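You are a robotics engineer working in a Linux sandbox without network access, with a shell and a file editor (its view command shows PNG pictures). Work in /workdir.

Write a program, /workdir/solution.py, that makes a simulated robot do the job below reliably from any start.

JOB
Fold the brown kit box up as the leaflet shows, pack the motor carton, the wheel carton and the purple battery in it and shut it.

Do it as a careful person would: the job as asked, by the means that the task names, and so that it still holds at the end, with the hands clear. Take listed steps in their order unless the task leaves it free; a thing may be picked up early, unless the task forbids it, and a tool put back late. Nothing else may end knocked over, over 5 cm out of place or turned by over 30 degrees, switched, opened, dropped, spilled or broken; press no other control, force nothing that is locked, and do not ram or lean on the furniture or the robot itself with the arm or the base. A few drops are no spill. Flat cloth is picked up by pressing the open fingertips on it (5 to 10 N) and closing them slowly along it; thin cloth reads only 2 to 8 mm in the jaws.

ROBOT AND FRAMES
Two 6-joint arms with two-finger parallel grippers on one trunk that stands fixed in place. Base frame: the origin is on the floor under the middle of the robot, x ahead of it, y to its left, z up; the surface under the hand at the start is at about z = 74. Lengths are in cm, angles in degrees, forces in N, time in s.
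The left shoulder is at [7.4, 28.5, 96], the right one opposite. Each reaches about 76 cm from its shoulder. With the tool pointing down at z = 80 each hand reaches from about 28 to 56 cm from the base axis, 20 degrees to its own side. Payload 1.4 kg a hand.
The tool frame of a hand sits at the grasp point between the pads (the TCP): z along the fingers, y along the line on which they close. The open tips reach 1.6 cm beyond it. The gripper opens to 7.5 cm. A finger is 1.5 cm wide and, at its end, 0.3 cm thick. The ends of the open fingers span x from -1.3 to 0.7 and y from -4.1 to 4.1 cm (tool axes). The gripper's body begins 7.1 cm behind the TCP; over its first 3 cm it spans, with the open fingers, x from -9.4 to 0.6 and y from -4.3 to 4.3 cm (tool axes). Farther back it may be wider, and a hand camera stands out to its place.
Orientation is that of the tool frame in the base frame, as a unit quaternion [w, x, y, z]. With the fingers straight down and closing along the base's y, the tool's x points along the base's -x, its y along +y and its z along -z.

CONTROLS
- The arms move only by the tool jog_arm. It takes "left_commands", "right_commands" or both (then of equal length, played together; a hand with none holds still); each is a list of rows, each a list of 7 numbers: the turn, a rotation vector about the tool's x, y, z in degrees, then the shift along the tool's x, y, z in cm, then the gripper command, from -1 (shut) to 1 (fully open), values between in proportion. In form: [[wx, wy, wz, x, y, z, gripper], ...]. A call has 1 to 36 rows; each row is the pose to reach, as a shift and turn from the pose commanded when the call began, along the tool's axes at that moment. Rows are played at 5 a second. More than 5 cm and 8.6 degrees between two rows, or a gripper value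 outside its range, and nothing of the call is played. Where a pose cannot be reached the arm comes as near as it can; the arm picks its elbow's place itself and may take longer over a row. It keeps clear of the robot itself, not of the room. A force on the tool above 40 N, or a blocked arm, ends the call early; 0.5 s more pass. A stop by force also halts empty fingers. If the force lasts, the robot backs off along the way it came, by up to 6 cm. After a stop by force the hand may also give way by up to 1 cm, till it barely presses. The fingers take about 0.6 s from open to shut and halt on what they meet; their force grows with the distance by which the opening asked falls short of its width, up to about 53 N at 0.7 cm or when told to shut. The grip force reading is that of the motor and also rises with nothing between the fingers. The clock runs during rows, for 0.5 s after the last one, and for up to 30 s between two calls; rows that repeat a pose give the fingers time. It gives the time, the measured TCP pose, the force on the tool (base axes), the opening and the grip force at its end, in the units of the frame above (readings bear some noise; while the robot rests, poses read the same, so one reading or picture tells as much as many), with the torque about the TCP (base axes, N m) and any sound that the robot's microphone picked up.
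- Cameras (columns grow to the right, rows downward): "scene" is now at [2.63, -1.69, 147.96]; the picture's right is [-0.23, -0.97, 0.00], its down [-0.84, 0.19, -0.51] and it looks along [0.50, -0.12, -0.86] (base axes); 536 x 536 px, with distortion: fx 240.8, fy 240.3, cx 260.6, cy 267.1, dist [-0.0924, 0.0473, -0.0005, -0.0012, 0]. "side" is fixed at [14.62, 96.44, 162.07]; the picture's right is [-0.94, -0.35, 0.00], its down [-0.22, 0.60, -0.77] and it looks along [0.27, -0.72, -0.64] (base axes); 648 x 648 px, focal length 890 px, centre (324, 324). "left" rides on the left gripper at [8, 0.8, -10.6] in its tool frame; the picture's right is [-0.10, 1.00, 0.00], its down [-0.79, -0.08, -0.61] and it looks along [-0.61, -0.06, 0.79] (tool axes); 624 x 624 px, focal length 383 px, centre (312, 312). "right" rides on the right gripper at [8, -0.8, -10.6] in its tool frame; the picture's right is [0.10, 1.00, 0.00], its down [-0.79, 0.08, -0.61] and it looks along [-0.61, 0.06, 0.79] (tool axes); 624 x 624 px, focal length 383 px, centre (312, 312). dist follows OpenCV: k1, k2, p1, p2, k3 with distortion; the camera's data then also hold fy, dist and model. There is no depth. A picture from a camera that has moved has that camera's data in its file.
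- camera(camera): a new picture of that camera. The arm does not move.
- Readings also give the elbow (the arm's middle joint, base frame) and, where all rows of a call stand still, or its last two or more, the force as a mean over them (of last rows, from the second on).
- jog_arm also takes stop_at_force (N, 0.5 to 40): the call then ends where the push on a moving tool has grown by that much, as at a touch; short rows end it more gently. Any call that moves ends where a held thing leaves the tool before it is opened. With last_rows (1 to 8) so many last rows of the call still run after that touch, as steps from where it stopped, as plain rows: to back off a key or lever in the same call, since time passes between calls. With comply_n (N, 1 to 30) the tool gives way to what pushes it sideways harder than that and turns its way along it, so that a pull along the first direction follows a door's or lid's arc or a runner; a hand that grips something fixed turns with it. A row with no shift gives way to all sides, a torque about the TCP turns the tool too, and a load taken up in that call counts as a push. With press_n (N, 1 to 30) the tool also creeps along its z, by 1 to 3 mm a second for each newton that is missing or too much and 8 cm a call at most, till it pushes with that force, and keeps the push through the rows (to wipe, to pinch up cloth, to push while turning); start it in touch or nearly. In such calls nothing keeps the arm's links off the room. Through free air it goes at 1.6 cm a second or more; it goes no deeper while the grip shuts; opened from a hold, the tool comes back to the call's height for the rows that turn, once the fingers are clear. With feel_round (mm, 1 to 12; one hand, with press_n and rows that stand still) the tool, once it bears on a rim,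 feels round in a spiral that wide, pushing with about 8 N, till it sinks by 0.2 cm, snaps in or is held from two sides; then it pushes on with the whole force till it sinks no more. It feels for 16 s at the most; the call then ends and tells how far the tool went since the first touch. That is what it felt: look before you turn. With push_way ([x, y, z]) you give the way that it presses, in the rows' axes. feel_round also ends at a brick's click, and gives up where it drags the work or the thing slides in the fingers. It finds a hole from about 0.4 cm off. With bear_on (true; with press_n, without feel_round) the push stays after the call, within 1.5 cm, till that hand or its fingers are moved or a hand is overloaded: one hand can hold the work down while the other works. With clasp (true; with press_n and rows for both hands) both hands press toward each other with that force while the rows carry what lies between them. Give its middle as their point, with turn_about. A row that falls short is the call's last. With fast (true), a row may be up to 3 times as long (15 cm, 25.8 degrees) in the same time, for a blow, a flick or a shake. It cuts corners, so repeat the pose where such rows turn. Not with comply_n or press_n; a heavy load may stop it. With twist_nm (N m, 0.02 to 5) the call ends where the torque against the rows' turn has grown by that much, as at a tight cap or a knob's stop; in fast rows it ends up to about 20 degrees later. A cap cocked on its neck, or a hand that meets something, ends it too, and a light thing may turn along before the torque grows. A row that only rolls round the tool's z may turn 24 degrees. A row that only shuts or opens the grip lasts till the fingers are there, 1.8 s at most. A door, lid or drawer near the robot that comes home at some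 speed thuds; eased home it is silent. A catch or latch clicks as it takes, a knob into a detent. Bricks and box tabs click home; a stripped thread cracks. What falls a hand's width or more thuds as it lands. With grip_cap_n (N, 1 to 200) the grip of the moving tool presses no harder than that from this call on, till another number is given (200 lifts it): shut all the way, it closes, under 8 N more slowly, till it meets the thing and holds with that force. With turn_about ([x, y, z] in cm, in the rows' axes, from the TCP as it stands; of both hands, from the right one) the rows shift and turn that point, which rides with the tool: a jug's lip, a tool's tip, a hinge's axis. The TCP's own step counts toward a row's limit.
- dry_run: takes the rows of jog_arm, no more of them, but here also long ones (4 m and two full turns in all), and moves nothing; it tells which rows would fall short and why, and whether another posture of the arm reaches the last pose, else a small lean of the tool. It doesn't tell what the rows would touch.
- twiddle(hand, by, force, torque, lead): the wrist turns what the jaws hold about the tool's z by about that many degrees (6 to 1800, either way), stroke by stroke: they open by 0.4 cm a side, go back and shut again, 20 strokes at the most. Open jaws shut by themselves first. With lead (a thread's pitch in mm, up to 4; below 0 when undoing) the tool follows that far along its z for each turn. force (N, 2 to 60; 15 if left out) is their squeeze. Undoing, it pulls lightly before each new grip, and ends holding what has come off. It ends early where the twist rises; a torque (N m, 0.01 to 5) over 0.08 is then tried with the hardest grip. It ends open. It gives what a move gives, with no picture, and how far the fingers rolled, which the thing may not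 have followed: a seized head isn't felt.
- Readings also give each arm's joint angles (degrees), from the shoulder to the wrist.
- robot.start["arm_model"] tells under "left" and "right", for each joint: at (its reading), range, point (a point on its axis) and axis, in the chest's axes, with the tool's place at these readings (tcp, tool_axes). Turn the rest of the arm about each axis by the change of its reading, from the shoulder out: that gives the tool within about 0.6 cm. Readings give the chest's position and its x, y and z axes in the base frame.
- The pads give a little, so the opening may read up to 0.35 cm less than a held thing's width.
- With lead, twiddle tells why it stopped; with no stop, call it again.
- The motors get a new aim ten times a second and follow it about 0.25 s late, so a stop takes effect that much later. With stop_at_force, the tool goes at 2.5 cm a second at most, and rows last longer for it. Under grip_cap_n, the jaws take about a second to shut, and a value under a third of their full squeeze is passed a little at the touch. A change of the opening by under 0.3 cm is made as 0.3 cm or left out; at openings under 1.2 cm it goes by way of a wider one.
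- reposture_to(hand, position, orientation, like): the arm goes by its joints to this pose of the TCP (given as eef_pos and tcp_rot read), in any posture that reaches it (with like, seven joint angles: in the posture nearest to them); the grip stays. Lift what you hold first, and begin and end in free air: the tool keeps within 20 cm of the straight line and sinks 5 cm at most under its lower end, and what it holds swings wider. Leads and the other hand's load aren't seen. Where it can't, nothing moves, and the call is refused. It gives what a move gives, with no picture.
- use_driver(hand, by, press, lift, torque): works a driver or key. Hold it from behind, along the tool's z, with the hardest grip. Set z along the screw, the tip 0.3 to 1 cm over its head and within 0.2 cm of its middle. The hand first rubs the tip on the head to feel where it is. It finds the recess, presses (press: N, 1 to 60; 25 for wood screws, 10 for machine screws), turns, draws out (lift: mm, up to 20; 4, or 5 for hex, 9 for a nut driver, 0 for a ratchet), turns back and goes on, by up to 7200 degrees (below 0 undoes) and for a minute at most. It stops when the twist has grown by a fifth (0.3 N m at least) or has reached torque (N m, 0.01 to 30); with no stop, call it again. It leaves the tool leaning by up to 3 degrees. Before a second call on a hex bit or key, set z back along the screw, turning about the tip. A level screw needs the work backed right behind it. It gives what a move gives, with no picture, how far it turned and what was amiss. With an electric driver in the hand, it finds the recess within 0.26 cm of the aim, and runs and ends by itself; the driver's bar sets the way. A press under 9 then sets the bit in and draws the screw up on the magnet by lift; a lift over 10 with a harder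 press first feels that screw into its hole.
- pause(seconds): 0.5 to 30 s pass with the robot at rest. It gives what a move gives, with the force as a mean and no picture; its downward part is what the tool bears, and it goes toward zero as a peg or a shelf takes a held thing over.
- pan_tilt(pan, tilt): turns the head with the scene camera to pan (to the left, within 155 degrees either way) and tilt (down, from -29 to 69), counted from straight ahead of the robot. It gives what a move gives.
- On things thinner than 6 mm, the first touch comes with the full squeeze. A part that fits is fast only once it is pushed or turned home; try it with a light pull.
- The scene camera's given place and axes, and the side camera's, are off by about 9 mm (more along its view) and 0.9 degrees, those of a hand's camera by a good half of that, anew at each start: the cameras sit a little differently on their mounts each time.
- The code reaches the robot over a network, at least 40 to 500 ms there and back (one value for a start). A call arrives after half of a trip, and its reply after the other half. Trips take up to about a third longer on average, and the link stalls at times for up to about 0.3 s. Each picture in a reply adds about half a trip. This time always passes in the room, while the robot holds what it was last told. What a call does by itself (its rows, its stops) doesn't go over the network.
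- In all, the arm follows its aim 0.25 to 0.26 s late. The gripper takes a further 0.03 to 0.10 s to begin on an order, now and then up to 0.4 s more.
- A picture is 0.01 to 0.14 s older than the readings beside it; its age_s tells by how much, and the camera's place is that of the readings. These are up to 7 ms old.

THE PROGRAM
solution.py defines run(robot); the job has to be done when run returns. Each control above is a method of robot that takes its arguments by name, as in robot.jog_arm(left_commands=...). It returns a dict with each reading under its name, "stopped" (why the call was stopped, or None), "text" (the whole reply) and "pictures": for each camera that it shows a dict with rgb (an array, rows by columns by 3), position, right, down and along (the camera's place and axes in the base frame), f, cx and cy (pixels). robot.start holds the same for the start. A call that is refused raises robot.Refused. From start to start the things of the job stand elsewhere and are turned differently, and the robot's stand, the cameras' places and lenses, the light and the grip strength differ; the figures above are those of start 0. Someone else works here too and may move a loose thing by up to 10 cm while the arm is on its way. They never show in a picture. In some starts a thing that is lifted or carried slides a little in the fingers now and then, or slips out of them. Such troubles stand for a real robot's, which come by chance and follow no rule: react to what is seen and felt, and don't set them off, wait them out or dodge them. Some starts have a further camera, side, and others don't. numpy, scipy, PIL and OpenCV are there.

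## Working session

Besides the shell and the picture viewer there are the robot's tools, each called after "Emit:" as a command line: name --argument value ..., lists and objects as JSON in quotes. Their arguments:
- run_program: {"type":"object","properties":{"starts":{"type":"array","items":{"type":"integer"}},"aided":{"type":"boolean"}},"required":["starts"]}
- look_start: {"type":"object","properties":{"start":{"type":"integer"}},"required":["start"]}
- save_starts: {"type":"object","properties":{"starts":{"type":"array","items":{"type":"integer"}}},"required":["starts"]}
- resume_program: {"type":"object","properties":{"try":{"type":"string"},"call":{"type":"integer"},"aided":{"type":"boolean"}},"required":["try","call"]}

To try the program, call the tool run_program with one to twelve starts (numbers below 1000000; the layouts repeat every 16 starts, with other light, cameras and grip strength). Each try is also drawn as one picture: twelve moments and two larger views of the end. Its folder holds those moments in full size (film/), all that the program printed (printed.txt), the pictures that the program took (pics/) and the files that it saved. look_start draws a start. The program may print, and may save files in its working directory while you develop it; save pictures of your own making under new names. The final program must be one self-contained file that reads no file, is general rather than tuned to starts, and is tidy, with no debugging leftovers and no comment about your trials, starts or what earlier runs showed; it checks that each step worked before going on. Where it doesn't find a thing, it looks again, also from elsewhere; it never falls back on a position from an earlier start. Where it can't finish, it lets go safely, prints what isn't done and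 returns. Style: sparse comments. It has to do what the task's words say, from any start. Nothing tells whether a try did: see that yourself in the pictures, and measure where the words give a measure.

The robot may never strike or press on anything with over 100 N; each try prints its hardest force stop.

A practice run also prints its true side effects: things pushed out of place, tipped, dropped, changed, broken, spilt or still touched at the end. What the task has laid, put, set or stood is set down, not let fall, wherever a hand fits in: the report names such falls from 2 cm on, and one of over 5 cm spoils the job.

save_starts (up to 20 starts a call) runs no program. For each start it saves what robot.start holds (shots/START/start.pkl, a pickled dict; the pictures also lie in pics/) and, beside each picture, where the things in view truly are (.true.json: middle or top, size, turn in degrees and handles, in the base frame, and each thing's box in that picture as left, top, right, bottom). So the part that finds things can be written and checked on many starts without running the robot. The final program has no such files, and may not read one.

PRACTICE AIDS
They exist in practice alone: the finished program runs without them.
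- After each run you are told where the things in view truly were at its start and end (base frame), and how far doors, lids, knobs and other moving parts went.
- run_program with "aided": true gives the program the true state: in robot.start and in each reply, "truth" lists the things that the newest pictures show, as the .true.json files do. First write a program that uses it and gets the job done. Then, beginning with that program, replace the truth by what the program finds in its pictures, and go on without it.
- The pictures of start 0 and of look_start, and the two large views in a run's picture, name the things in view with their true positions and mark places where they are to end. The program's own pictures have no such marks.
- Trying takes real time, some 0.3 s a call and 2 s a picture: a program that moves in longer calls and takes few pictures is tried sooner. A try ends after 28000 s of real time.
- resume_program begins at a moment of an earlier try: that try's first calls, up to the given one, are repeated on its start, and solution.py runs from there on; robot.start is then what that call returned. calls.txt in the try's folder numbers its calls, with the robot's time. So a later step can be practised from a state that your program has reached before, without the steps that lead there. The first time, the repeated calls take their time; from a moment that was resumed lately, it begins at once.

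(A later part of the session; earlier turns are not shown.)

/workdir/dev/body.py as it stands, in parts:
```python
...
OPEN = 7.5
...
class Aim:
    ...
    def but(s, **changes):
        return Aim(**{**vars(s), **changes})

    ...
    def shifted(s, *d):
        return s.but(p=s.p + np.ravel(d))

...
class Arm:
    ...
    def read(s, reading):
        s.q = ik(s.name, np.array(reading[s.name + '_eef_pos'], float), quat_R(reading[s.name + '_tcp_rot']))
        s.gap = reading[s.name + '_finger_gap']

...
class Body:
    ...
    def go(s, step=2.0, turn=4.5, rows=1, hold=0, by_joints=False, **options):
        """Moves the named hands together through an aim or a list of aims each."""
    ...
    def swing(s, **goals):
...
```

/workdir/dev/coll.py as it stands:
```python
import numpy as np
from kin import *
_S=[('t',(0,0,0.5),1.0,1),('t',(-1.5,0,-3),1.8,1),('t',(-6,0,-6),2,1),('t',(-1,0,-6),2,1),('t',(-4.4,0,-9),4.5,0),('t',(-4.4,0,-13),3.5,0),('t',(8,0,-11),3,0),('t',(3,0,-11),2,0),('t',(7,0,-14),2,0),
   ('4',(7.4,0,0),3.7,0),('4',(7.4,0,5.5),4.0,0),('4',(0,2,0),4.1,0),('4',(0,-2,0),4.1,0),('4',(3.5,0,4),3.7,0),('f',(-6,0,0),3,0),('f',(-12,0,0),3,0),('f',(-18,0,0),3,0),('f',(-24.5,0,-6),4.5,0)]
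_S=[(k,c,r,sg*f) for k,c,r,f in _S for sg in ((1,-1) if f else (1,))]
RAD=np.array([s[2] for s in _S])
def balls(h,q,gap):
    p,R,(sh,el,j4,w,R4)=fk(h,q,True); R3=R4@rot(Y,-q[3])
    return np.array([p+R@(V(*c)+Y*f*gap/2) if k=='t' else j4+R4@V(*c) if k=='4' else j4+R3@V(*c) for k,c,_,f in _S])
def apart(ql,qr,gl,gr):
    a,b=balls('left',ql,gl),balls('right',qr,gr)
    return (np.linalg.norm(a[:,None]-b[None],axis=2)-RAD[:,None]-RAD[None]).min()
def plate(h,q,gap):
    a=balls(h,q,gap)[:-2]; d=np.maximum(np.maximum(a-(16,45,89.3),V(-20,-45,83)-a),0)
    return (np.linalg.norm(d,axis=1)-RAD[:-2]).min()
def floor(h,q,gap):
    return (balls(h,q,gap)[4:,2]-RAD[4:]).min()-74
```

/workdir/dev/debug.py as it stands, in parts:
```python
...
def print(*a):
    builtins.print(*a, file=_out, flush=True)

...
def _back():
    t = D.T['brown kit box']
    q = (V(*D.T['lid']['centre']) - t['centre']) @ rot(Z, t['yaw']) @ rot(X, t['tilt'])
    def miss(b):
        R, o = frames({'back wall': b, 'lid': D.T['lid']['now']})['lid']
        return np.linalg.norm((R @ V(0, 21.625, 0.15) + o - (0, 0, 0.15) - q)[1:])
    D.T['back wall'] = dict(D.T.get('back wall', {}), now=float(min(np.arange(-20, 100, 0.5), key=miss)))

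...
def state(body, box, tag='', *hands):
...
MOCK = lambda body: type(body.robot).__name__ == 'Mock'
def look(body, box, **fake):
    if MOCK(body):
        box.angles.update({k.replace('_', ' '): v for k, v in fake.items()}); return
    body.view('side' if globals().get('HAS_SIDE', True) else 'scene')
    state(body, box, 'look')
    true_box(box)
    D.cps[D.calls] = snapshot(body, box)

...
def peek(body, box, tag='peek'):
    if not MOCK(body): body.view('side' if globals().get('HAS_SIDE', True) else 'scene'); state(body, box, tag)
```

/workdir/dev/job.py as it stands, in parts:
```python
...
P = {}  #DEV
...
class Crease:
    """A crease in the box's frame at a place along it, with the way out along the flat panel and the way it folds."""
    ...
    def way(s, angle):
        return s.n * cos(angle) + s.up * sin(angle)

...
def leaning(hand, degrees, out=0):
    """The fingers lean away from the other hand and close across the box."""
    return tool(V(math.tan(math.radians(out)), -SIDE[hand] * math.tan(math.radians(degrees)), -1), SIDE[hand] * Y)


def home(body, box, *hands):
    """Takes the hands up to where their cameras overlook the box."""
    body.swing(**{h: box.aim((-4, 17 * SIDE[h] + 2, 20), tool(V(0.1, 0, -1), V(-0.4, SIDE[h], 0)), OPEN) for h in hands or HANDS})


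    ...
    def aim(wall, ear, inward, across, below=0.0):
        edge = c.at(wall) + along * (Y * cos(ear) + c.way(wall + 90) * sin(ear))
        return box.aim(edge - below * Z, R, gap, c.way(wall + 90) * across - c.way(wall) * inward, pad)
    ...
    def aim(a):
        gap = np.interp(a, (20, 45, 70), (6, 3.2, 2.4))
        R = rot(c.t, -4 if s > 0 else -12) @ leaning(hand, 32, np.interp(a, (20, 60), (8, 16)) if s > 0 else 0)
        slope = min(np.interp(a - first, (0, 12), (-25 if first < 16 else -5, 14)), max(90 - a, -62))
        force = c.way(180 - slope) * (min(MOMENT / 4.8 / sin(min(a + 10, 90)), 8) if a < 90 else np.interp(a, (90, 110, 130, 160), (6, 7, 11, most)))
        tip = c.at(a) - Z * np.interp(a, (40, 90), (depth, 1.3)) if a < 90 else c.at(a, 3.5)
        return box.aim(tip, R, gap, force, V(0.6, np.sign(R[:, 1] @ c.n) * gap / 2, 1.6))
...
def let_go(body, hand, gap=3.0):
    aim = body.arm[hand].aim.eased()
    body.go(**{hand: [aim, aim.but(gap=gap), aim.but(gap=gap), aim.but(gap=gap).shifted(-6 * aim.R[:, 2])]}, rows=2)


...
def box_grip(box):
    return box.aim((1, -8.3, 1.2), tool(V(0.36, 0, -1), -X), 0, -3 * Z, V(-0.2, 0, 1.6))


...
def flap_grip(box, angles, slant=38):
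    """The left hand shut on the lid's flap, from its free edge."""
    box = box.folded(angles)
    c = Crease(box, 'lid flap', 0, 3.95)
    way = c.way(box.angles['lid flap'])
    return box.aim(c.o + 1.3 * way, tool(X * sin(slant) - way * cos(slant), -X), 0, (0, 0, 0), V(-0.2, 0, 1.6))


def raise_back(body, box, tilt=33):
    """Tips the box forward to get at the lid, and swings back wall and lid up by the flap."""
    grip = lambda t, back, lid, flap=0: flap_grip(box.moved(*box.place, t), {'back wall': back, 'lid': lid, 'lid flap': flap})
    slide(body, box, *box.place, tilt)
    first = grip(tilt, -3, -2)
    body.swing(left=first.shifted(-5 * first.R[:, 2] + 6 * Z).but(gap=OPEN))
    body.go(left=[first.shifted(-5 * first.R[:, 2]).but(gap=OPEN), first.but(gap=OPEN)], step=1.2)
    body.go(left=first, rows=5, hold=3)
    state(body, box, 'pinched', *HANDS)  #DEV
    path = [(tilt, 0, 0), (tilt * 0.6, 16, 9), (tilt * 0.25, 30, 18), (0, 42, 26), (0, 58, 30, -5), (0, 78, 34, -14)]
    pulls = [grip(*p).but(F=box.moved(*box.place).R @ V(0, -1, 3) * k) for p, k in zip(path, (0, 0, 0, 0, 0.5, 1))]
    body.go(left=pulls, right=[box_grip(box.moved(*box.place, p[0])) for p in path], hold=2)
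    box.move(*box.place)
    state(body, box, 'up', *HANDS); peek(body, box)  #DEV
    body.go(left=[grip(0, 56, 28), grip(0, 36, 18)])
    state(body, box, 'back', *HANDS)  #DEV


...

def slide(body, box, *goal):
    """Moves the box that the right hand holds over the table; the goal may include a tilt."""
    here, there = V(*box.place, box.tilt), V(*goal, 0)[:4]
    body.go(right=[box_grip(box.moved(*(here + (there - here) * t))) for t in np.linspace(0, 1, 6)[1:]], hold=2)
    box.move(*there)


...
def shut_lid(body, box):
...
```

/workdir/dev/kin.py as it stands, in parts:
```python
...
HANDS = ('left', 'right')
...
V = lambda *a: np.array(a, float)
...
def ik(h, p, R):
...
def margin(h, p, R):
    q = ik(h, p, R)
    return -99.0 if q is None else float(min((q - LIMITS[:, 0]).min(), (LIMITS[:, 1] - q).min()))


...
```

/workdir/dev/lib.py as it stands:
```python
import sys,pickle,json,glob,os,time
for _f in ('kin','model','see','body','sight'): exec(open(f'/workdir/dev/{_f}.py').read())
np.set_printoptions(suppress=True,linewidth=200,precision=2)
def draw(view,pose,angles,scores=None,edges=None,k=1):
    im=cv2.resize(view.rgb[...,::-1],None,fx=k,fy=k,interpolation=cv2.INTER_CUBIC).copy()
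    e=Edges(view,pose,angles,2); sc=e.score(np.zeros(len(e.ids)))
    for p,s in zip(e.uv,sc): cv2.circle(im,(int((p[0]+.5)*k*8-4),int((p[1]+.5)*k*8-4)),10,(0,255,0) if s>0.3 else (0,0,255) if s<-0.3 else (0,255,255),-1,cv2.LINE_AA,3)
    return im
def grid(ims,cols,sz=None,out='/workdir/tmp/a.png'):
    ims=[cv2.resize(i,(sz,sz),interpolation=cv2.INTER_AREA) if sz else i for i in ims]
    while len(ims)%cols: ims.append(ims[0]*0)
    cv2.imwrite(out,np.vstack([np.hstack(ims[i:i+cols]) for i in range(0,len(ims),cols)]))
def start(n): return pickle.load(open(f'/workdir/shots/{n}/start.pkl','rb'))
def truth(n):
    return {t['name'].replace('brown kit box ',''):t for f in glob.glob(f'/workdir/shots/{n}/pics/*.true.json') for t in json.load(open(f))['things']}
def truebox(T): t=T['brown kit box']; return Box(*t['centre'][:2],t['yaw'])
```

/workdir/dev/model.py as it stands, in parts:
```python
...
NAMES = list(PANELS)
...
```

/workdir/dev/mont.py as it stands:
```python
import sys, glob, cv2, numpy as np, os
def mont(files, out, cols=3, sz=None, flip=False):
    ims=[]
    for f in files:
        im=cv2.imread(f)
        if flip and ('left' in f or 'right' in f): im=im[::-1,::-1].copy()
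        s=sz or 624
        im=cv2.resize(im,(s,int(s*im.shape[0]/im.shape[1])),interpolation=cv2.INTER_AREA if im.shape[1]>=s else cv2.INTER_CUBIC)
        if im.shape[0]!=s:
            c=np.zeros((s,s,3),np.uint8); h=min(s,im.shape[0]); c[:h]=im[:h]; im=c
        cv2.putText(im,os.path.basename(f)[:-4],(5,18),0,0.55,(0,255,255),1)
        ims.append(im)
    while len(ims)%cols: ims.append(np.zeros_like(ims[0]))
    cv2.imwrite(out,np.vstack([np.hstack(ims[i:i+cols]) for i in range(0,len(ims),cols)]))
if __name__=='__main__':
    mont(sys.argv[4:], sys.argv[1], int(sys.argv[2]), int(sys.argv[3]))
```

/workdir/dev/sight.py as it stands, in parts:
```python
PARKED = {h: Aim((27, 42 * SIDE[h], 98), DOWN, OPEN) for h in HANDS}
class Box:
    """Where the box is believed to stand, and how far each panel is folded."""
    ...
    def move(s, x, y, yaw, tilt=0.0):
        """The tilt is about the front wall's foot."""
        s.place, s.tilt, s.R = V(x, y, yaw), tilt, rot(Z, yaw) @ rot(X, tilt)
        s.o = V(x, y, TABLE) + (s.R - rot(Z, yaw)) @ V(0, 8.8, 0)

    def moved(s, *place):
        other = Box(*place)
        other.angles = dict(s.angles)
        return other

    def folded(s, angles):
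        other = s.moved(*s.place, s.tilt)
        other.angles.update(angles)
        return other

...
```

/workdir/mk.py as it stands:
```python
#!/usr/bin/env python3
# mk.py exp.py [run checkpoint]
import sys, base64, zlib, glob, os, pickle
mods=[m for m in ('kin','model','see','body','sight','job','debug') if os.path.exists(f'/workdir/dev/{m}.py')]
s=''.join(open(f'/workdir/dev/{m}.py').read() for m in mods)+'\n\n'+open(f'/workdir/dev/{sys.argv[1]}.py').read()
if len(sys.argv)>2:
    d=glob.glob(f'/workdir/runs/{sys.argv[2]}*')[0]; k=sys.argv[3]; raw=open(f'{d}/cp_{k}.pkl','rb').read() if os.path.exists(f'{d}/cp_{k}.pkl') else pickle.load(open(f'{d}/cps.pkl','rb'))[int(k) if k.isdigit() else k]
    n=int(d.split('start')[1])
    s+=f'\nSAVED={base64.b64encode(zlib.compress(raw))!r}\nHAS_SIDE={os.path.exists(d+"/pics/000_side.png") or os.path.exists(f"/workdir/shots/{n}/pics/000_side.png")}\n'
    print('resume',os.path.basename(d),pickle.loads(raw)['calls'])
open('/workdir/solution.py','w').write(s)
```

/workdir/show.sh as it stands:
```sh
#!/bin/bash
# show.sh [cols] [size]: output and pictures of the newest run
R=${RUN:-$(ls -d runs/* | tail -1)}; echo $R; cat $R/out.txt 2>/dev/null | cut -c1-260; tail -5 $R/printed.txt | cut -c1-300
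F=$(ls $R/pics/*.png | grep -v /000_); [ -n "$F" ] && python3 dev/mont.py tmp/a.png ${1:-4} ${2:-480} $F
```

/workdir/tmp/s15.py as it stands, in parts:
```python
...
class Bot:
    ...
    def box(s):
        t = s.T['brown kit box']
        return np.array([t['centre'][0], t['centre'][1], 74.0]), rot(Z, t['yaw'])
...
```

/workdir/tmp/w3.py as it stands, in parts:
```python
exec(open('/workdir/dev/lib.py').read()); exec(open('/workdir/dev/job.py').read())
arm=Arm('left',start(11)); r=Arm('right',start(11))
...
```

```bash
cd /workdir && ls runs | tail -3 && ls runs/099_start11 runs/099_start11/film runs/099_start11/pics && cat runs/099_start11/out.txt | cut -c1-200 | tail -8; ls start0/pics; cat shots/11/pics/000_scene.true.json | python3 -c "
import json,sys
for t in json.load(sys.stdin)['things']: print({k:v for k,v in t.items() if k!='box'})" | cut -c1-330
```

```text
097_start11
098_start11
099_start11
runs/099_start11:
calls.txt
cps.pkl
film
film.png
log.pkl
out.txt
pics
printed.txt
solution.py

runs/099_start11/film:
00_882s.png
01_882s.png
02_882s.png
03_929s.png
04_929s.png
05_929s.png
06_929s.png
07_929s.png
08_929s.png
09_931s.png
10_931s.png
11_931s.png

runs/099_start11/pics:
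387_side.json
387_side.png
395_side.json
395_side.png
398_side.json
398_side.png
404_side.json
404_side.png
[322 900s] p: box -0.1 0.0 0.2 y0 t0 | FLAP 1 LLW 109 | l -4.4,22.9,0.3 e -0.7,-0.1,-0.0 F 0,0,-13 g 5.0/0
[323 902s] p: box -0.1 0.0 0.2 y0 t0 | FLAP 2 LLW 129 | l -4.7,22.9,0.3 e -1.0,-0.1,-0.0 F 0,0,-12 g 3.8/0
[324 905s] p: box -0.1 0.0 0.2 y0 t0 | FLAP 2 LLW 150 | l -5.0,22.9,0.3 e -1.3,-0.1,0.0 F 1,0,-12 g 2.6/0
[325 908s] p: box -0.1 0.0 0.2 y0 t0 | FLAP 2 LLW 167 | l -5.2,22.9,0.3 e -1.5,-0.1,0.0 F 1,0,-12 g 1.3/0
[326 908s] peek: box -0.1 0.0 0.2 y0 t0 | FLAP 2 LLW 167
[329 915s] look: box -0.1 -0.1 0.2 y0 t0 | LID 1 LLW 97
[331 922s] laid: box -0.1 0.0 0.2 y-1 t0 | FLAP 2 RLW 83 | l 3.8,23.0,0.3 e 0.1,-0.0,-0.0 F -0,-0,-10 g 7.4/0
[334 931s] look: box -0.2 -0.1 0.2 y0 t0 | LID 1 FLAP 2 RLW 90
000_left.json
000_left.png
000_right.json
000_right.png
000_scene.json
000_scene.png
000_side.json
000_side.png
{'name': 'brown kit box', 'centre': [38.7, 5.2, 74.1], 'size': [18.3, 17.3, 0.3], 'yaw': 9.0, 'tilt': 0, 'foot_top_z': [74.0, 74.3]}
{'name': 'motor carton', 'centre': [48.6, -21.8, 75.9], 'size': [6.2, 3.2, 3.0], 'yaw': -85.0, 'tilt': 0, 'foot_top_z': [74.4, 77.4]}
{'name': 'brown kit box inside', 'top': [38.7, 5.4, 74.3], 'size': [15.6, 13.6], 'yaw': 9.0}
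{'name': 'wheel carton', 'centre': [41.2, -22.2, 75.6], 'size': [4.4, 4.4, 2.4], 'yaw': -85.0, 'tilt': 0, 'foot_top_z': [74.4, 76.8]}
{'name': 'purple battery', 'centre': [33.7, -22.6, 75.2], 'size': [4.8, 2.6, 1.7], 'yaw': -90.0, 'tilt': 0, 'foot_top_z': [74.4, 76.1]}
{'name': 'blue parts tray', 'centre': [41.2, -22.2, 74.6], 'size': [11.5, 24.0, 1.2], 'yaw': -87.0, 'tilt': 0, 'foot_top_z': [74.0, 75.2]}
{'name': 'brown kit box inner wall', 'centre': [41.3, -11.1, 74.1], 'handles': [[41.5, -12.6, 74.1]], 'moves': 'turns', 'axis': [-0.99, -0.15, 0.0], 'pivot': [40.9, -8.7, 74.1], 'now': 0.0, 'shut_open': [90.0, 0.0]}
{'name': 'brown kit box left side', 'centre': [27.3, 3.4, 74.1], 'moves': 'turns', 'axis': [-0.15, 0.99, 0.0], 'pivot': [29.7, 3.8, 74.1], 'now': 0.0, 'shut_open': [90.0, 0.0]}
{'name': 'brown kit box left front ear', 'centre': [29.0, -7.7, 74.1], 'handles': [[30.4, -9.8, 74.1]], 'moves': 'turns', 'axis': [-0.99, -0.15, 0.0], 'pivot': [28.5, -4.8, 74.1], 'now': -0.0, 'shut_open': [90.0, 0.0]}
{'name': 'brown kit box wall top', 'centre': [40.9, -8.4, 74.1], 'moves': 'turns', 'axis': [-0.99, -0.15, 0.0], 'pivot': [40.8, -8.1, 74.1], 'now': -0.0, 'shut_open': [90.0, 0.0]}
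{'name': 'brown kit box front wall', 'centre': [40.4, -5.7, 74.1], 'moves': 'turns', 'axis': [-0.99, -0.15, 0.0], 'pivot': [40.1, -3.3, 74.1], 'now': -0.0, 'shut_open': [90.0, 0.0]}
{'name': 'brown kit box left back ear', 'centre': [25.6, 14.3, 74.1], 'handles': [[26.3, 16.5, 74.1]], 'moves': 'turns', 'axis': [0.99, 0.15, 0.0], 'pivot': [26.0, 11.7, 74.1], 'now': 0.0, 'shut_open': [90.0, 0.0]}
{'name': 'brown kit box back wall', 'centre': [37.0, 16.2, 74.1], 'moves': 'turns', 'axis': [0.99, 0.15, 0.0], 'pivot': [37.4, 13.8, 74.1], 'now': -0.0, 'shut_open': [90.0, 0.0]}
{'name': 'brown kit box right front ear', 'centre': [51.9, -4.1, 74.1], 'handles': [[51.8, -6.4, 74.1]], 'moves': 'turns', 'axis': [-0.99, -0.15, 0.0], 'pivot': [51.5, -1.2, 74.1], 'now': -0.0, 'shut_open': [90.0, 0.0]}
{'name': 'brown kit box left lid wing', 'centre': [24.9, 25.3, 74.1], 'handles': [[23.4, 26.2, 74.1]], 'moves': 'turns', 'axis': [-0.15, 0.99, 0.0], 'pivot': [26.8, 25.3, 74.1], 'now': 0.0, 'shut_open': [90.0, 0.0]}
{'name': 'brown kit box right side', 'centre': [50.1, 7.0, 74.1], 'moves': 'turns', 'axis': [0.15, -0.99, 0.0], 'pivot': [47.8, 6.6, 74.1], 'now': 0.0, 'shut_open': [90.0, 0.0]}
```

View /workdir/start0/pics/000_side.png

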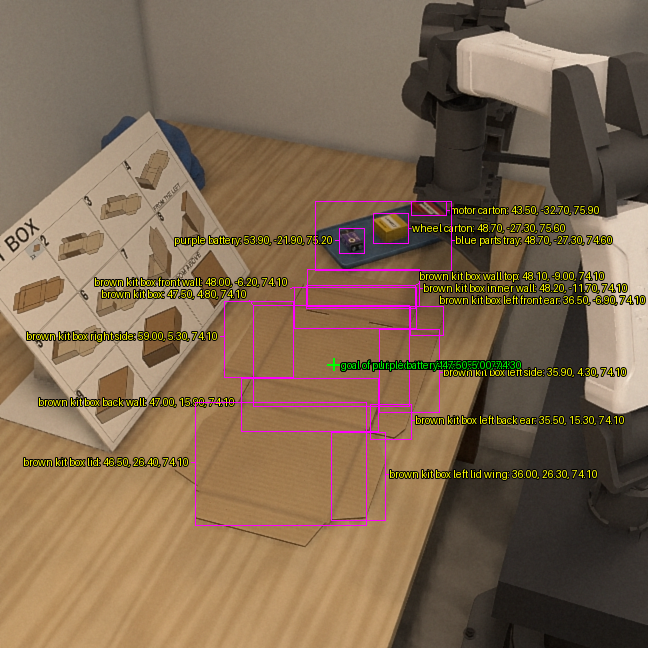

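```bash
cd /workdir && python3 - <<'E'
import re
s=open('dev/job.py').read()
a=s.index('def raise_back('); b=s.index('def slide(')
s=s[:a]+'''def take_flap(body, box, tilt=33):
    """Tips the box forward to lift the lid off the table, and shuts the left hand on the flap."""
    slide(body, box, *box.place, tilt)
    first = flap_grip(box, {'back wall': box.angles['back wall'] - 3, 'lid': box.angles['lid'] - 2})
    body.swing(left=first.shifted(-5 * first.R[:, 2] + 6 * Z).but(gap=OPEN))
    body.go(left=[first.shifted(-5 * first.R[:, 2]).but(gap=OPEN), first.but(gap=OPEN)], step=1.2)
    body.go(left=first, rows=5, hold=3)
    state(body, box, 'pinched', *HANDS)  #DEV


def lead_flap(body, box, path, **options):
    """Both hands go through rows of tilt, back wall, lid and flap angles and a pull."""
    boxes = [box.moved(*box.place, row[0]) for row in path]
    pulls = [flap_grip(b, dict(zip(('back wall', 'lid', 'lid flap'), row[1:4]))).but(F=b.R @ V(0, -1, 3) * row[4]) for b, row in zip(boxes, path)]
    body.go(left=pulls, right=[box_grip(b) for b in boxes], **options)
    box.move(*box.place, path[-1][0])


def raise_back(body, box):
    take_flap(body, box)
    lead_flap(body, box, [(box.tilt * t, *row) for t, *row in ((1, 0, 0, 0, 0), (0.6, 16, 9, 0, 0), (0.25, 30, 18, 0, 0), (0, 42, 26, 0, 0), (0, 58, 30, -5, 0.5), (0, 78, 34, -14, 1))], hold=2)
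    state(body, box, 'up', *HANDS); peek(body, box)  #DEV
    lead_flap(body, box, [(0, 56, 28, 0, 0), (0, 36, 18, 0, 0)])
    let_go(body, 'left', 5)


def fold_flap(body, box, top=148):
    take_flap(body, box)
    lead_flap(body, box, [(np.interp(a, (0, 100), (box.tilt, 0)), 5, 3, a, 0) for a in np.linspace(0, top, 11)], hold=3)
    state(body, box, 'flap', *HANDS); peek(body, box)  #DEV
    lead_flap(body, box, [(0, 5, 3, a, 0) for a in np.linspace(top, 90, 4)])
    let_go(body, 'left', 4)


def lift_lid(body, box):
    """Raises back wall and lid by the near wing, which turns between the lightly shut fingers."""
    def grip(back, lid, pull=0.0):
        c = Crease(box.folded({'back wall': back, 'lid': lid}), 'left lid wing', 23.5, 3.95)
        R = leaning('left', np.interp(back + lid, (0, 100), (30, 12)), 10)
        return box.aim(c.o + 2.2 * c.way(90), R, 0, c.up * pull, V(0, 0, 0.9))
    first = grip(box.angles['back wall'], box.angles['lid'])
    body.swing(left=first.shifted(-7 * first.R[:, 2]).but(gap=4))
    body.go(left=first.but(gap=4), step=1.2)
    body.go(left=first, rows=5, hold=4, grip_cap_n=14)
    state(body, box, 'pinched', *HANDS)  #DEV
    body.go(left=[grip(*row) for row in ((12, 6, 1), (26, 12, 1), (42, 16, 1.5), (58, 19, 2), (74, 20, 2.5), (88, 20, 3))], hold=2)
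    state(body, box, 'up', *HANDS); peek(body, box)  #DEV
    body.go(left=[grip(*row) for row in ((70, 16), (48, 12))])
    let_go(body, 'left', 4)
    body.go(left=body.arm['left'].aim, grip_cap_n=200)


'''+s[b:]
open('dev/job.py','w').write(s)
E
cat > dev/e50.py <<'E'
def exp(body, box):
    P['mute'] = NAMES[1:4] + ['left side', 'right side', 'left front ear', 'right front ear', 'left back ear', 'right back ear']
    fold_flap(body, box); home(body, box, 'left'); look(body, box, lid_flap=80)
    lift_lid(body, box); home(body, box, 'left'); look(body, box, back_wall=40, lid=6)
    if MOCK(body): shut_lid(body, box); look(body, box)
E
./mk.py e50 099 334 && python3 dev/mock.py 11
```

```text
resume 099_start11 334
["FAILED the left hand cannot reach [28.7 35.4 82.5] ['exp:1300', 'lift_lid:1067', 'swing:575']\n"] 34
```

```bash
cd /workdir && cat > tmp/w4.py <<'E'
exec(open('/workdir/dev/lib.py').read()); exec(open('/workdir/dev/job.py').read())
sys.path.insert(0,'/workdir/dev'); import coll
for bx,by in ((39,9),(39,14),(44,10),(44,16)):
  box=Box(bx,by,0); r=box_grip(box); qr=ik('right',r.tcp,r.R)
  for side in ('left','right'):
   for out in (-10,0,10,25):
    for l0 in (10,20,30):
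      res=[]
      for back,lid,up in ((0,0,7),(0,0,0),(42,16,0),(88,20,0)):
        c=Crease(box.folded({'back wall':back,'lid':lid}),side+' lid wing',23.5,3.95)
        R=leaning('left',np.interp(back+lid,(0,100),(l0,12)),out)
        a=box.aim(c.o+2.2*c.way(90),R,0,(0,0,0),V(0,0,.9)); a=a.shifted(-up*a.R[:,2])
        m=margin('left',a.tcp,a.R); q=ik('left',a.tcp,a.R)
        res.append((m, coll.apart(q,qr,0,0) if q is not None else -9))
      res=np.array(res)
      if res[:,0].min()>5: print(bx,by,side,out,l0,res[:,0].round(0),res[:,1].min().round(1))
E
python3 tmp/w4.py
```

```text
39 9 left -10 10 [23. 26. 28. 29.] 1.6
39 9 left -10 20 [15. 19. 28. 29.] 1.6
39 9 left -10 30 [ 5. 11. 28. 29.] 1.6
39 9 left 0 10 [22. 25. 38. 40.] 1.6
39 9 left 0 20 [12. 17. 38. 40.] 1.6
39 9 left 10 10 [21. 24. 38. 49.] 2.4
39 9 left 10 20 [ 9. 16. 37. 49.] 2.4
39 9 left 25 10 [11.  8. 24. 38.] 4.7
39 9 right 0 10 [25. 26. 25. 22.] 0.6
39 9 right 0 20 [18. 22. 25. 22.] 0.6
39 9 right 0 30 [11. 16. 26. 22.] 0.6
39 9 right 10 10 [24. 26. 37. 38.] -0.6
39 9 right 10 20 [17. 21. 35. 38.] -0.6
39 9 right 10 30 [ 9. 16. 34. 38.] -0.6
39 9 right 25 10 [25. 27. 38. 54.] -2.1
39 9 right 25 20 [17. 22. 36. 54.] -2.1
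39 9 right 25 30 [ 9. 16. 34. 54.] -2.1
39 14 left -10 10 [14. 15. 26. 28.] 1.8
39 14 left -10 20 [ 5.  9. 25. 28.] 1.8
39 14 left 0 10 [11. 13. 31. 39.] 2.1
39 14 left 10 10 [ 8. 12. 32. 44.] 2.8
39 14 right -10 10 [ 9. 20.  7.  5.] 2.0
39 14 right 0 10 [18. 19. 24. 23.] 0.7
39 14 right 0 20 [11. 15. 24. 23.] 0.7
39 14 right 10 10 [17. 19. 30. 40.] -0.6
39 14 right 10 20 [10. 14. 28. 40.] -0.6
39 14 right 25 10 [16. 19. 30. 47.] -2.2
39 14 right 25 20 [ 9. 14. 29. 47.] -2.2
44 10 left -10 10 [22. 24. 24. 25.] 1.6
44 10 left -10 20 [15. 18. 24. 25.] 1.6
44 10 left -10 30 [ 7. 12. 24. 25.] 1.6
44 10 left 0 10 [21. 24. 36. 37.] 1.9
44 10 left 0 20 [12. 17. 36. 37.] 1.9
44 10 left 10 10 [20. 23. 39. 48.] 2.6
44 10 left 10 20 [10. 16. 37. 48.] 2.6
44 10 left 25 10 [19. 20. 32. 44.] 4.6
44 10 left 25 20 [ 8. 16. 31. 44.] 4.6
44 10 right 0 10 [21. 25. 16.  9.] 0.7
44 10 right 0 20 [17. 21. 16.  9.] 0.7
44 10 right 0 30 [11. 16. 16.  9.] 0.7
44 10 right 10 10 [23. 25. 35. 31.] -0.5
44 10 right 10 20 [17. 21. 33. 31.] -0.5
44 10 right 10 30 [10. 16. 32. 31.] -0.5
44 10 right 25 10 [24. 25. 35. 50.] -2.0
44 10 right 25 20 [17. 21. 34. 50.] -2.0
44 10 right 25 30 [10. 16. 32. 50.] -2.0
44 16 left -10 10 [13. 14. 22. 24.] 1.7
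44 16 left -10 20 [ 5.  8. 22. 24.] 1.7
44 16 left 0 10 [10. 12. 26. 36.] 2.4
44 16 left 10 10 [ 7. 11. 26. 48.] 3.1
44 16 right 0 10 [16. 18. 14. 13.] 0.7
44 16 right 0 20 [10. 13. 14. 13.] 0.7
44 16 right 10 10 [15. 17. 27. 33.] -0.6
44 16 right 10 20 [ 9. 13. 25. 33.] -0.6
44 16 right 25 10 [15. 17. 27. 43.] -2.2
44 16 right 25 20 [ 8. 13. 26. 43.] -2.2
```

```bash
cd /workdir && sed -i "s/np.interp(back + lid, (0, 100), (30, 12)), 10)/np.interp(back + lid, (0, 100), (10, 22)), 8)/" dev/job.py && ./mk.py e50 099 334 && python3 dev/mock.py 11
```

```text
resume 099_start11 334
mock ok 83
```

```bash
cd /workdir && sed -i 's/    if MOCK(body): shut_lid/    shut_lid/' dev/e50.py && ./mk.py e50 099 334
```

```text
resume 099_start11 334
```

Emit:
resume_program --try "099_start11" --call 334 --aided true

```text
start 11: the program ran to its end; ended at 1021 s after 40 calls; force stops 0; side effects: none; picture: runs/100_start11/film.png
truly, at the start (base frame, cm): brown kit box middle [38.7, 5.2, 74.1], turned 9.0 degrees; motor carton middle [48.6, -21.8, 75.9], turned -85.0 degrees; brown kit box inside top [38.7, 5.4, 74.3], turned 9.0 degrees; wheel carton middle [41.2, -22.2, 75.6], turned -85.0 degrees; purple battery middle [33.7, -22.6, 75.2], turned -90.0 degrees; blue parts tray middle [41.2, -22.2, 74.6], turned -87.0 degrees; brown kit box inner wall middle [41.3, -11.1, 74.1], turned to 0.0 degrees (shut 90.0, open 0.0); brown kit box left side middle [27.3, 3.4, 74.1], turned to 0.0 degrees (shut 90.0, open 0.0); brown kit box left front ear middle [29.0, -7.7, 74.1], turned to -0.0 degrees (shut 90.0, open 0.0); brown kit box wall top middle [40.9, -8.4, 74.1], turned to -0.0 degrees (shut 90.0, open 0.0); brown kit box front wall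 middle [40.4, -5.7, 74.1], turned to -0.0 degrees (shut 90.0, open 0.0); brown kit box left back ear middle [25.6, 14.3, 74.1], turned to 0.0 degrees (shut 90.0, open 0.0); brown kit box back wall middle [37.0, 16.2, 74.1], turned to -0.0 degrees (shut 90.0, open 0.0); brown kit box right front ear middle [51.9, -4.1, 74.1], turned to -0.0 degrees (shut 90.0, open 0.0); brown kit box left lid wing middle [24.9, 25.3, 74.1], turned to 0.0 degrees (shut 90.0, open 0.0); brown kit box right side middle [50.1, 7.0, 74.1], turned to 0.0 degrees (shut 90.0, open 0.0)
truly, at the end (base frame, cm): brown kit box middle [39.0, 5.8, 74.1], turned -2.0 degrees; motor carton middle [48.6, -21.8, 75.9], turned -85.0 degrees; brown kit box inside top [39.0, 5.9, 74.3], turned -2.0 degrees; wheel carton middle [41.2, -22.2, 75.6], turned -85.0 degrees; purple battery middle [33.7, -22.6, 75.2], turned -90.0 degrees; brown kit box wall top middle [38.8, -2.6, 79.0], turned to 84.2 degrees (shut 90.0, open 0.0); brown kit box front wall middle [38.8, -2.9, 76.6], turned to 89.4 degrees (shut 90.0, open 0.0); brown kit box inner wall middle [38.8, -2.2, 76.7], turned to 94.9 degrees (shut 90.0, open 0.0); brown kit box right front ear middle [45.0, -2.8, 76.6], turned to 89.6 degrees (shut 90.0, open 0.0); brown kit box left back ear middle [32.9, 14.5, 76.5], turned to 85.5 degrees (shut 90.0, open 0.0); brown kit box left side middle [29.9, 6.0, 76.6], turned to 91.3 degrees (shut 90.0, open 0.0); brown kit box right back ear middle [45.7, 13.8, 76.5], turned to 91.4 degrees (shut 90.0, open 0.0); brown kit box back wall middle [39.4, 16.8, 74.6], turned to 10.1 degrees (shut 90.0, open 0.0); brown kit box right side middle [48.2, 5.5, 76.6], turned to 90.0 degrees (shut 90.0, open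 0.0); brown kit box lid middle [39.7, 27.1, 76.6], turned to 1.4 degrees (shut 90.0, open 0.0); brown kit box left lid wing middle [30.8, 27.3, 78.5], turned to 84.8 degrees (shut 90.0, open 0.0)
truly, parts that move: brown kit box inner wall turns from 90 (shut) to 0 (open) degrees: 0 at the start, 0 to 96.8 on the way, 94.9 at the end; brown kit box left side turns from 90 (shut) to 0 (open) degrees: 0 at the start, 0 to 91.4 on the way, 91.3 at the end; brown kit box left front ear turns from 90 (shut) to 0 (open) degrees: -0 at the start, -0 to 89.9 on the way, 89.6 at the end; brown kit box wall top turns from 90 (shut) to 0 (open) degrees: -0 at the start, -0 to 84.6 on the way, 84.2 at the end; brown kit box front wall turns from 90 (shut) to 0 (open) degrees: -0 at the start, -0 to 90.4 on the way, 89.4 at the end; brown kit box left back ear turns from 90 (shut) to 0 (open) degrees: 0 at the start, 0 to 89.6 on the way, 85.5 at the end; brown kit box back wall turns from 90 (shut) to 0 (open) degrees: -0 at the start, -37.5 to 34.8 on the way, 10.1 at the end; brown kit box right front ear turns from 90 (shut) to 0 (open) degrees: -0 at the start, -0 to 89.9 on the way, 89.6 at the end
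```

```bash
cd /workdir && ./show.sh 4 480
```

```text
runs/100_start11
[338 946s] pinched: box -0.5 0.1 -0.1 y2 t32 | BW -20 LID 1 FLAP 2 LLW 97 RLW 90 | l 0.1,31.0,-1.3 e 0.1,-0.0,-0.0 F -1,0,-0 g 0.0/41 | r 0.9,-8.4,1.1 e -0.1,-0.1,-0.1 F -1,0,1 g 0.9/53
[340 955s] flap: box -0.1 0.2 0.3 y1 t1 | BW -4 LID 3 FLAP 3 LLW 97 RLW 90 | l 0.2,28.3,3.4 e 0.2,-0.1,0.0 F -1,-0,0 g 0.0/41 | r 1.1,-8.0,1.2 e 0.1,0.3,0.0 F 0,-0,-4 g 0.9/53
[341 955s] peek: box -0.1 0.2 0.3 y1 t1 | BW -4 LID 3 FLAP 3 LLW 97 RLW 90
[345 966s] look: box -0.1 0.2 0.2 y1 t0 | BW -2 LLW 97
[348 974s] pinched: box 0.2 -0.0 0.2 y0 t0 | BW -1 LID 3 FLAP 3 LLW 83 | l -9.2,23.5,2.2 e -0.5,0.1,-0.2 F -0,-0,2 g 0.2/18 | r 1.2,-8.4,1.2 e 0.2,0.1,-0.0 F 0,0,-5 g 0.9/53
[349 979s] up: box -0.2 -0.4 0.2 y3 t0 | BW 82 LID 9 FLAP 3 LLW 89 | l -9.5,4.4,13.9 e -0.8,0.8,0.1 F 3,-5,-7 g 0.5/12 | r 1.2,-8.7,1.3 e 0.3,-0.2,0.1 F 1,1,-8 g 0.9/53
[350 979s] peek: box -0.2 -0.4 0.2 y3 t0 | BW 82 LID 9 FLAP 3 LLW 89
[355 987s] look: box -0.2 0.2 0.1 y1 t0 | BW 17 LID 3 LLW 85
[358 1001s] up: box 0.0 0.0 0.1 y0 t0 | BW 8 LID 1 | l -1.0,5.2,10.8 e -1.0,-0.7,-0.1 F 1,-1,-1 g 0.0/40 | r 1.1,-8.4,1.2 e 0.1,0.3,-0.0 F 1,-0,-7 g 0.9/53
[359 1001s] peek: box 0.0 0.0 0.1 y0 t0 | BW 8 LID 1
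[360 1005s] horn: box -0.2 -1.3 2.0 y-3 t13 | BW 10 LID 2 | l -1.0,5.2,10.8 e -1.0,-0.7,-0.2 F 1,-1,-1 g 0.0/40 | r -0.0,-9.8,2.8 e -1.0,-1.6,-1.6 F -0,1,-0 g 1.6/5
[361 1005s] peek: box -0.2 -1.3 2.0 y-3 t13 | BW 10 LID 2
[362 1007s] down: box -0.2 -1.3 2.1 y-3 t13 | BW 10 LID 2 | l -1.5,2.9,9.1 e -1.5,-1.1,-0.4 F -0,1,1 g 0.0/41 | r -0.1,-9.8,2.8 e -1.1,-1.6,-1.6 F -0,1,-1 g 1.6/5
[363 1007s] peek: box -0.2 -1.3 2.1 y-3 t13 | BW 10 LID 2
[364 1010s] down: box -0.2 -1.3 2.1 y-3 t13 | BW 10 LID 2 | l -1.4,2.2,7.4 e -1.4,-0.7,-0.7 F -0,1,1 g 0.0/41 | r -0.1,-9.8,2.8 e -1.1,-1.6,-1.6 F -0,1,-1 g 1.6/4
[365 1010s] peek: box -0.2 -1.3 2.1 y-3 t13 | BW 10 LID 2
[366 1011s] down: box -0.2 -1.3 2.1 y-3 t13 | BW 10 LID 2 | l -1.5,2.1,5.9 e -1.5,-0.3,-0.9 F 0,-0,-1 g 0.0/41 | r -0.1,-9.8,2.8 e -1.1,-1.6,-1.6 F -0,1,-1 g 1.6/5
[367 1011s] peek: box -0.2 -1.3 2.1 y-3 t13 | BW 10 LID 2
[368 1013s] down: box -0.2 -1.3 2.1 y-3 t13 | BW 10 LID 2 | l -1.4,2.1,5.4 e -1.4,-0.2,-1.0 F -0,1,1 g 0.0/40 | r -0.1,-9.8,2.8 e -1.1,-1.6,-1.6 F -0,1,-1 g 1.6/5
[369 1013s] peek: box -0.2 -1.3 2.1 y-3 t13 | BW 10 LID 2
[371 1017s] pressed: box -0.4 -1.6 2.6 y-2 t2 | BW 9 LID 2 | l -2.8,3.1,3.0 e -2.8,1.0,-2.5 F -1,2,-0 g 0.0/41 | r -0.1,-9.8,5.4 e -0.5,-0.4,-0.7 F 0,-1,3 g 2.1/7
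[372 1017s] peek: box -0.4 -1.6 2.6 y-2 t2 | BW 8 LID 2
[374 1021s] look: box 0.2 -3.3 0.1 y-5 t0 | BW 10 LID 1
```

```bash
cd /workdir && cat > dev/e51.py <<'E'
def exp(body, box):
    P['mute'] = NAMES[1:4] + ['left side', 'right side', 'left front ear', 'right front ear', 'left back ear', 'right back ear']
    for t in (5, 10, 20, 33, 33, 50, 20, 0):
        slide(body, box, *box.place, t); state(body, box, f't{t}')
        if t in (33, 50): peek(body, box)
E
./mk.py e51 099 334; python3 dev/mock.py 11
```

```text
resume 099_start11 334
mock ok 18
```

Emit:
resume_program --try "099_start11" --call 334 --aided true

```text
start 11: the program ran to its end; ended at 950 s after 11 calls; force stops 0; side effects: kit box front is still touched; kit box inner is still touched; picture: runs/101_start11/film.png
truly, at the start (base frame, cm): brown kit box middle [38.7, 5.2, 74.1], turned 9.0 degrees; motor carton middle [48.6, -21.8, 75.9], turned -85.0 degrees; brown kit box inside top [38.7, 5.4, 74.3], turned 9.0 degrees; wheel carton middle [41.2, -22.2, 75.6], turned -85.0 degrees; purple battery middle [33.7, -22.6, 75.2], turned -90.0 degrees; blue parts tray middle [41.2, -22.2, 74.6], turned -87.0 degrees; brown kit box inner wall middle [41.3, -11.1, 74.1], turned to 0.0 degrees (shut 90.0, open 0.0); brown kit box left side middle [27.3, 3.4, 74.1], turned to 0.0 degrees (shut 90.0, open 0.0); brown kit box left front ear middle [29.0, -7.7, 74.1], turned to -0.0 degrees (shut 90.0, open 0.0); brown kit box wall top middle [40.9, -8.4, 74.1], turned to -0.0 degrees (shut 90.0, open 0.0); brown kit box front wall middle [40.4, -5.7, 74.1], turned to -0.0 degrees (shut 90.0, open 0.0); brown kit box left back ear middle [25.6, 14.3, 74.1], turned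 to 0.0 degrees (shut 90.0, open 0.0); brown kit box back wall middle [37.0, 16.2, 74.1], turned to -0.0 degrees (shut 90.0, open 0.0); brown kit box right front ear middle [51.9, -4.1, 74.1], turned to -0.0 degrees (shut 90.0, open 0.0); brown kit box left lid wing middle [24.9, 25.3, 74.1], turned to 0.0 degrees (shut 90.0, open 0.0); brown kit box right side middle [50.1, 7.0, 74.1], turned to 0.0 degrees (shut 90.0, open 0.0)
truly, at the end (base frame, cm): brown kit box middle [39.0, 9.2, 74.2], turned 2.0 degrees; motor carton middle [48.6, -21.8, 75.9], turned -85.0 degrees; brown kit box inside top [39.0, 9.4, 74.4], turned 2.0 degrees; purple battery middle [33.7, -22.6, 75.2], turned -90.0 degrees; brown kit box inner wall middle [39.3, 1.2, 76.7], turned to 96.7 degrees (shut 90.0, open 0.0); brown kit box front wall middle [39.3, 0.5, 76.6], turned to 89.6 degrees (shut 90.0, open 0.0); brown kit box wall top middle [39.3, 0.8, 79.0], turned to 83.9 degrees (shut 90.0, open 0.0); brown kit box right front ear middle [45.5, 1.1, 76.6], turned to 89.6 degrees (shut 90.0, open 0.0); brown kit box left front ear middle [33.2, 0.6, 76.5], turned to 89.6 degrees (shut 90.0, open 0.0); brown kit box right lid wing middle [46.8, 31.5, 76.0], turned to 89.7 degrees (shut 90.0, open 0.0); brown kit box right side middle [48.1, 9.5, 76.7], turned to 90.0 degrees (shut 90.0, open 0.0); brown kit box left side middle [29.9, 8.8, 76.7], turned to 91.3 degrees (shut 90.0, open 0.0); brown kit box lid middle [38.1, 30.8, 74.2], turned to 1.0 degrees (shut 90.0, open 0.0); brown kit box lid flap middle [37.7, 40.9, 74.3], turned to 4.2 degrees (shut 90.0, open 0.0); brown kit box right back ear middle [45.1, 17.7, 76.7], turned to 91.7 degrees (shut 90.0, open 0.0); brown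 kit box back wall middle [38.6, 20.3, 74.3], turned to -1.8 degrees (shut 90.0, open 0.0)
truly, parts that move: brown kit box inner wall turns from 90 (shut) to 0 (open) degrees: 0 at the start, 0 to 96.8 on the way, 96.7 at the end; brown kit box left side turns from 90 (shut) to 0 (open) degrees: 0 at the start, 0 to 91.4 on the way, 91.3 at the end; brown kit box left front ear turns from 90 (shut) to 0 (open) degrees: -0 at the start, -0 to 89.6 on the way, 89.6 at the end; brown kit box wall top turns from 90 (shut) to 0 (open) degrees: -0 at the start, -0 to 84.1 on the way, 83.9 at the end; brown kit box front wall turns from 90 (shut) to 0 (open) degrees: -0 at the start, -0 to 90 on the way, 89.6 at the end; brown kit box left back ear turns from 90 (shut) to 0 (open) degrees: 0 at the start, 0 to 89.6 on the way, 89.6 at the end; brown kit box back wall turns from 90 (shut) to 0 (open) degrees: -0 at the start, -37.9 to 0.3 on the way, -1.8 at the end; brown kit box right front ear turns from 90 (shut) to 0 (open) degrees: -0 at the start, -0 to 89.6 on the way, 89.6 at the end
```

```bash
cd /workdir && ./show.sh 3 480; python3 dev/mont.py tmp/a.png 4 480 runs/101*/pics/3*.png runs/100*/pics/3{41,50,55,59,61}_side.png
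```

```text
runs/101_start11
[335 933s] t5: box -0.2 -0.2 0.0 y1 t4 | LID 1 FLAP 2 LLW 97 RLW 90
[336 936s] t10: box -0.2 -0.2 0.0 y1 t9 | LID 1 FLAP 2 LLW 97 RLW 90
[337 938s] t20: box -0.2 -0.1 -0.1 y1 t19 | BW -15 LID 1 FLAP 2 LLW 97 RLW 90
[338 940s] t33: box -0.4 -0.2 -0.1 y1 t31 | BW -20 FLAP 2 LLW 97 RLW 90
[339 940s] peek: box -0.4 -0.2 -0.1 y1 t31 | BW -20 FLAP 2 LLW 97 RLW 90
[340 942s] t33: box -0.4 -0.2 -0.1 y1 t31 | BW -20 FLAP 2 LLW 97 RLW 90
[341 942s] peek: box -0.4 -0.2 -0.1 y1 t31 | BW -20 FLAP 2 LLW 97 RLW 90
[342 944s] t50: box -0.4 -0.0 -0.3 y1 t48 | BW -20 LID -8 FLAP 2 LLW 97 RLW 90
[343 944s] peek: box -0.4 -0.0 -0.3 y1 t48 | BW -20 LID -8 FLAP 2 LLW 97 RLW 90
[344 948s] t20: box -0.3 0.3 -0.0 y2 t20 | BW -20 LID -3 FLAP 2 RLW 90
[345 950s] t0: box 0.1 0.5 0.2 y1 t1 | BW -2 LID 1 FLAP 4 RLW 90[ WARN:0@0.007] global loadsave.cpp:275 findDecoder imread_('runs/101*/pics/3*.png'): can't open/read file: check file path/integrity
Traceback (most recent call last):
  File "/workdir/dev/mont.py", line 16, in <module>
    mont(sys.argv[4:], sys.argv[1], int(sys.argv[2]), int(sys.argv[3]))
    ~~~~^^^^^^^^^^^^^^^^^^^^^^^^^^^^^^^^^^^^^^^^^^^^^^^^^^^^^^^^^^^^^^^
  File "/workdir/dev/mont.py", line 8, in mont
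    im=cv2.resize(im,(s,int(s*im.shape[0]/im.shape[1])),interpolation=cv2.INTER_AREA if im.shape[1]>=s else cv2.INTER_CUBIC)
                              ^^^^^^^^
AttributeError: 'NoneType' object has no attribute 'shape'
```

View /workdir/tmp/a.png

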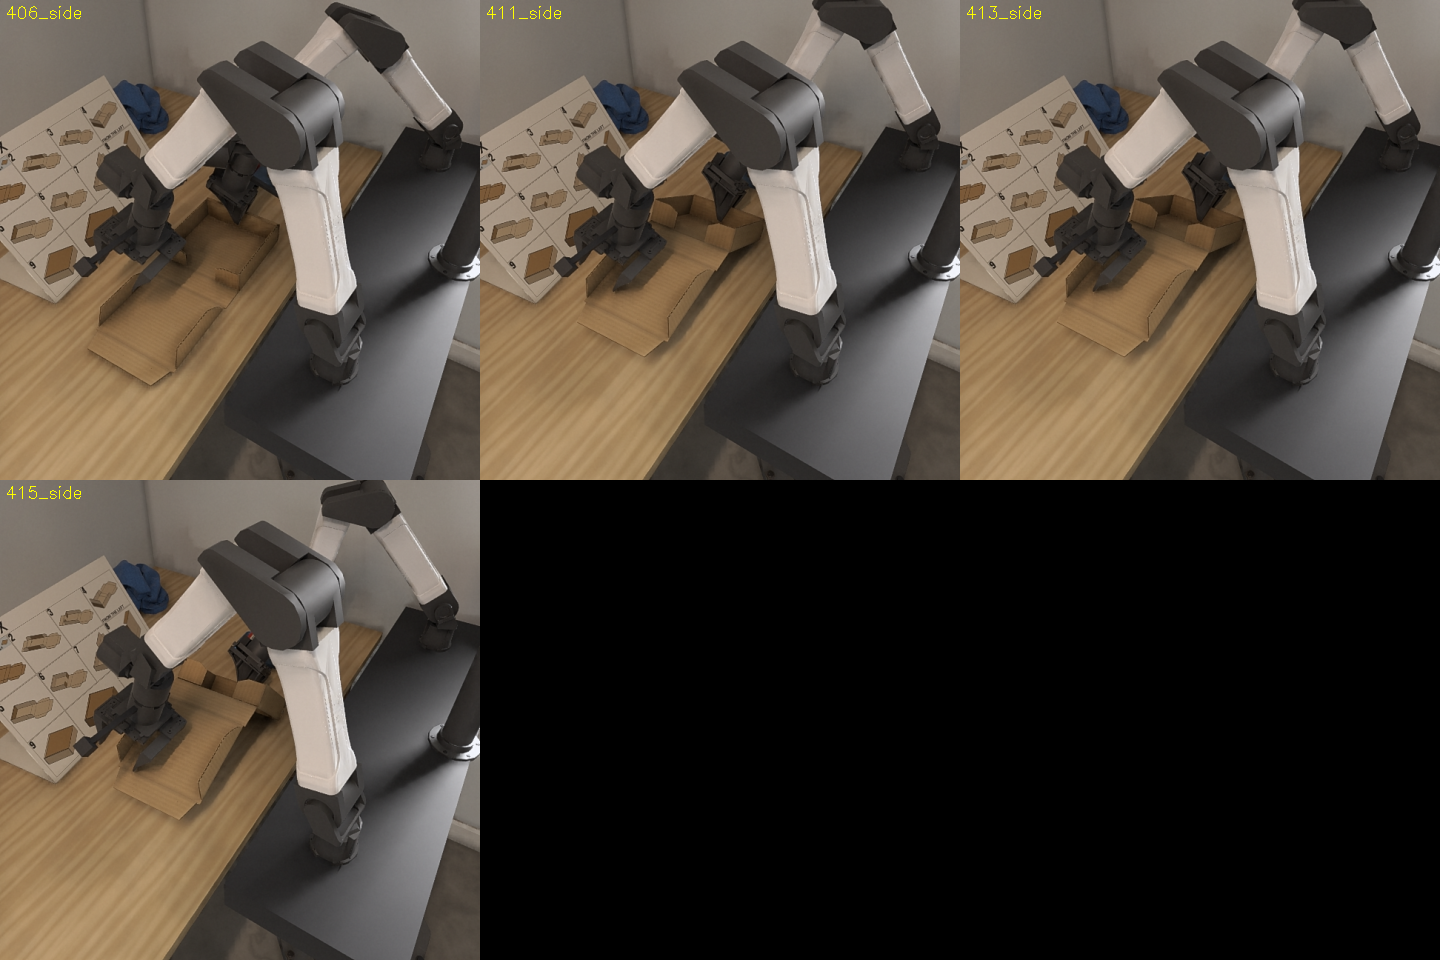

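```bash
cd /workdir && python3 - <<'E'
s=open('dev/debug.py').read().replace("np.arange(-20, 100, 0.5)","np.arange(-45, 100, 0.5)"); open('dev/debug.py','w').write(s)
E
cat > dev/e51.py <<'E'
def exp(body, box):
    P['mute'] = NAMES[1:4] + ['left side', 'right side', 'left front ear', 'right front ear', 'left back ear', 'right back ear']
    body.go(left=body.arm['left'].aim.shifted(0, 0, 10)); body.swing(left=PARKED['left'].shifted(0, 8, 0))
    for t in (20, 33, 0):
        slide(body, box, *box.place, t); state(body, box, f't{t}')
    look(body, box)
    fold_flap(body, box); home(body, box, 'left'); look(body, box, lid_flap=80)
E
./mk.py e51 099 334; python3 dev/mock.py 11
```

```text
resume 099_start11 334
mock ok 45
```

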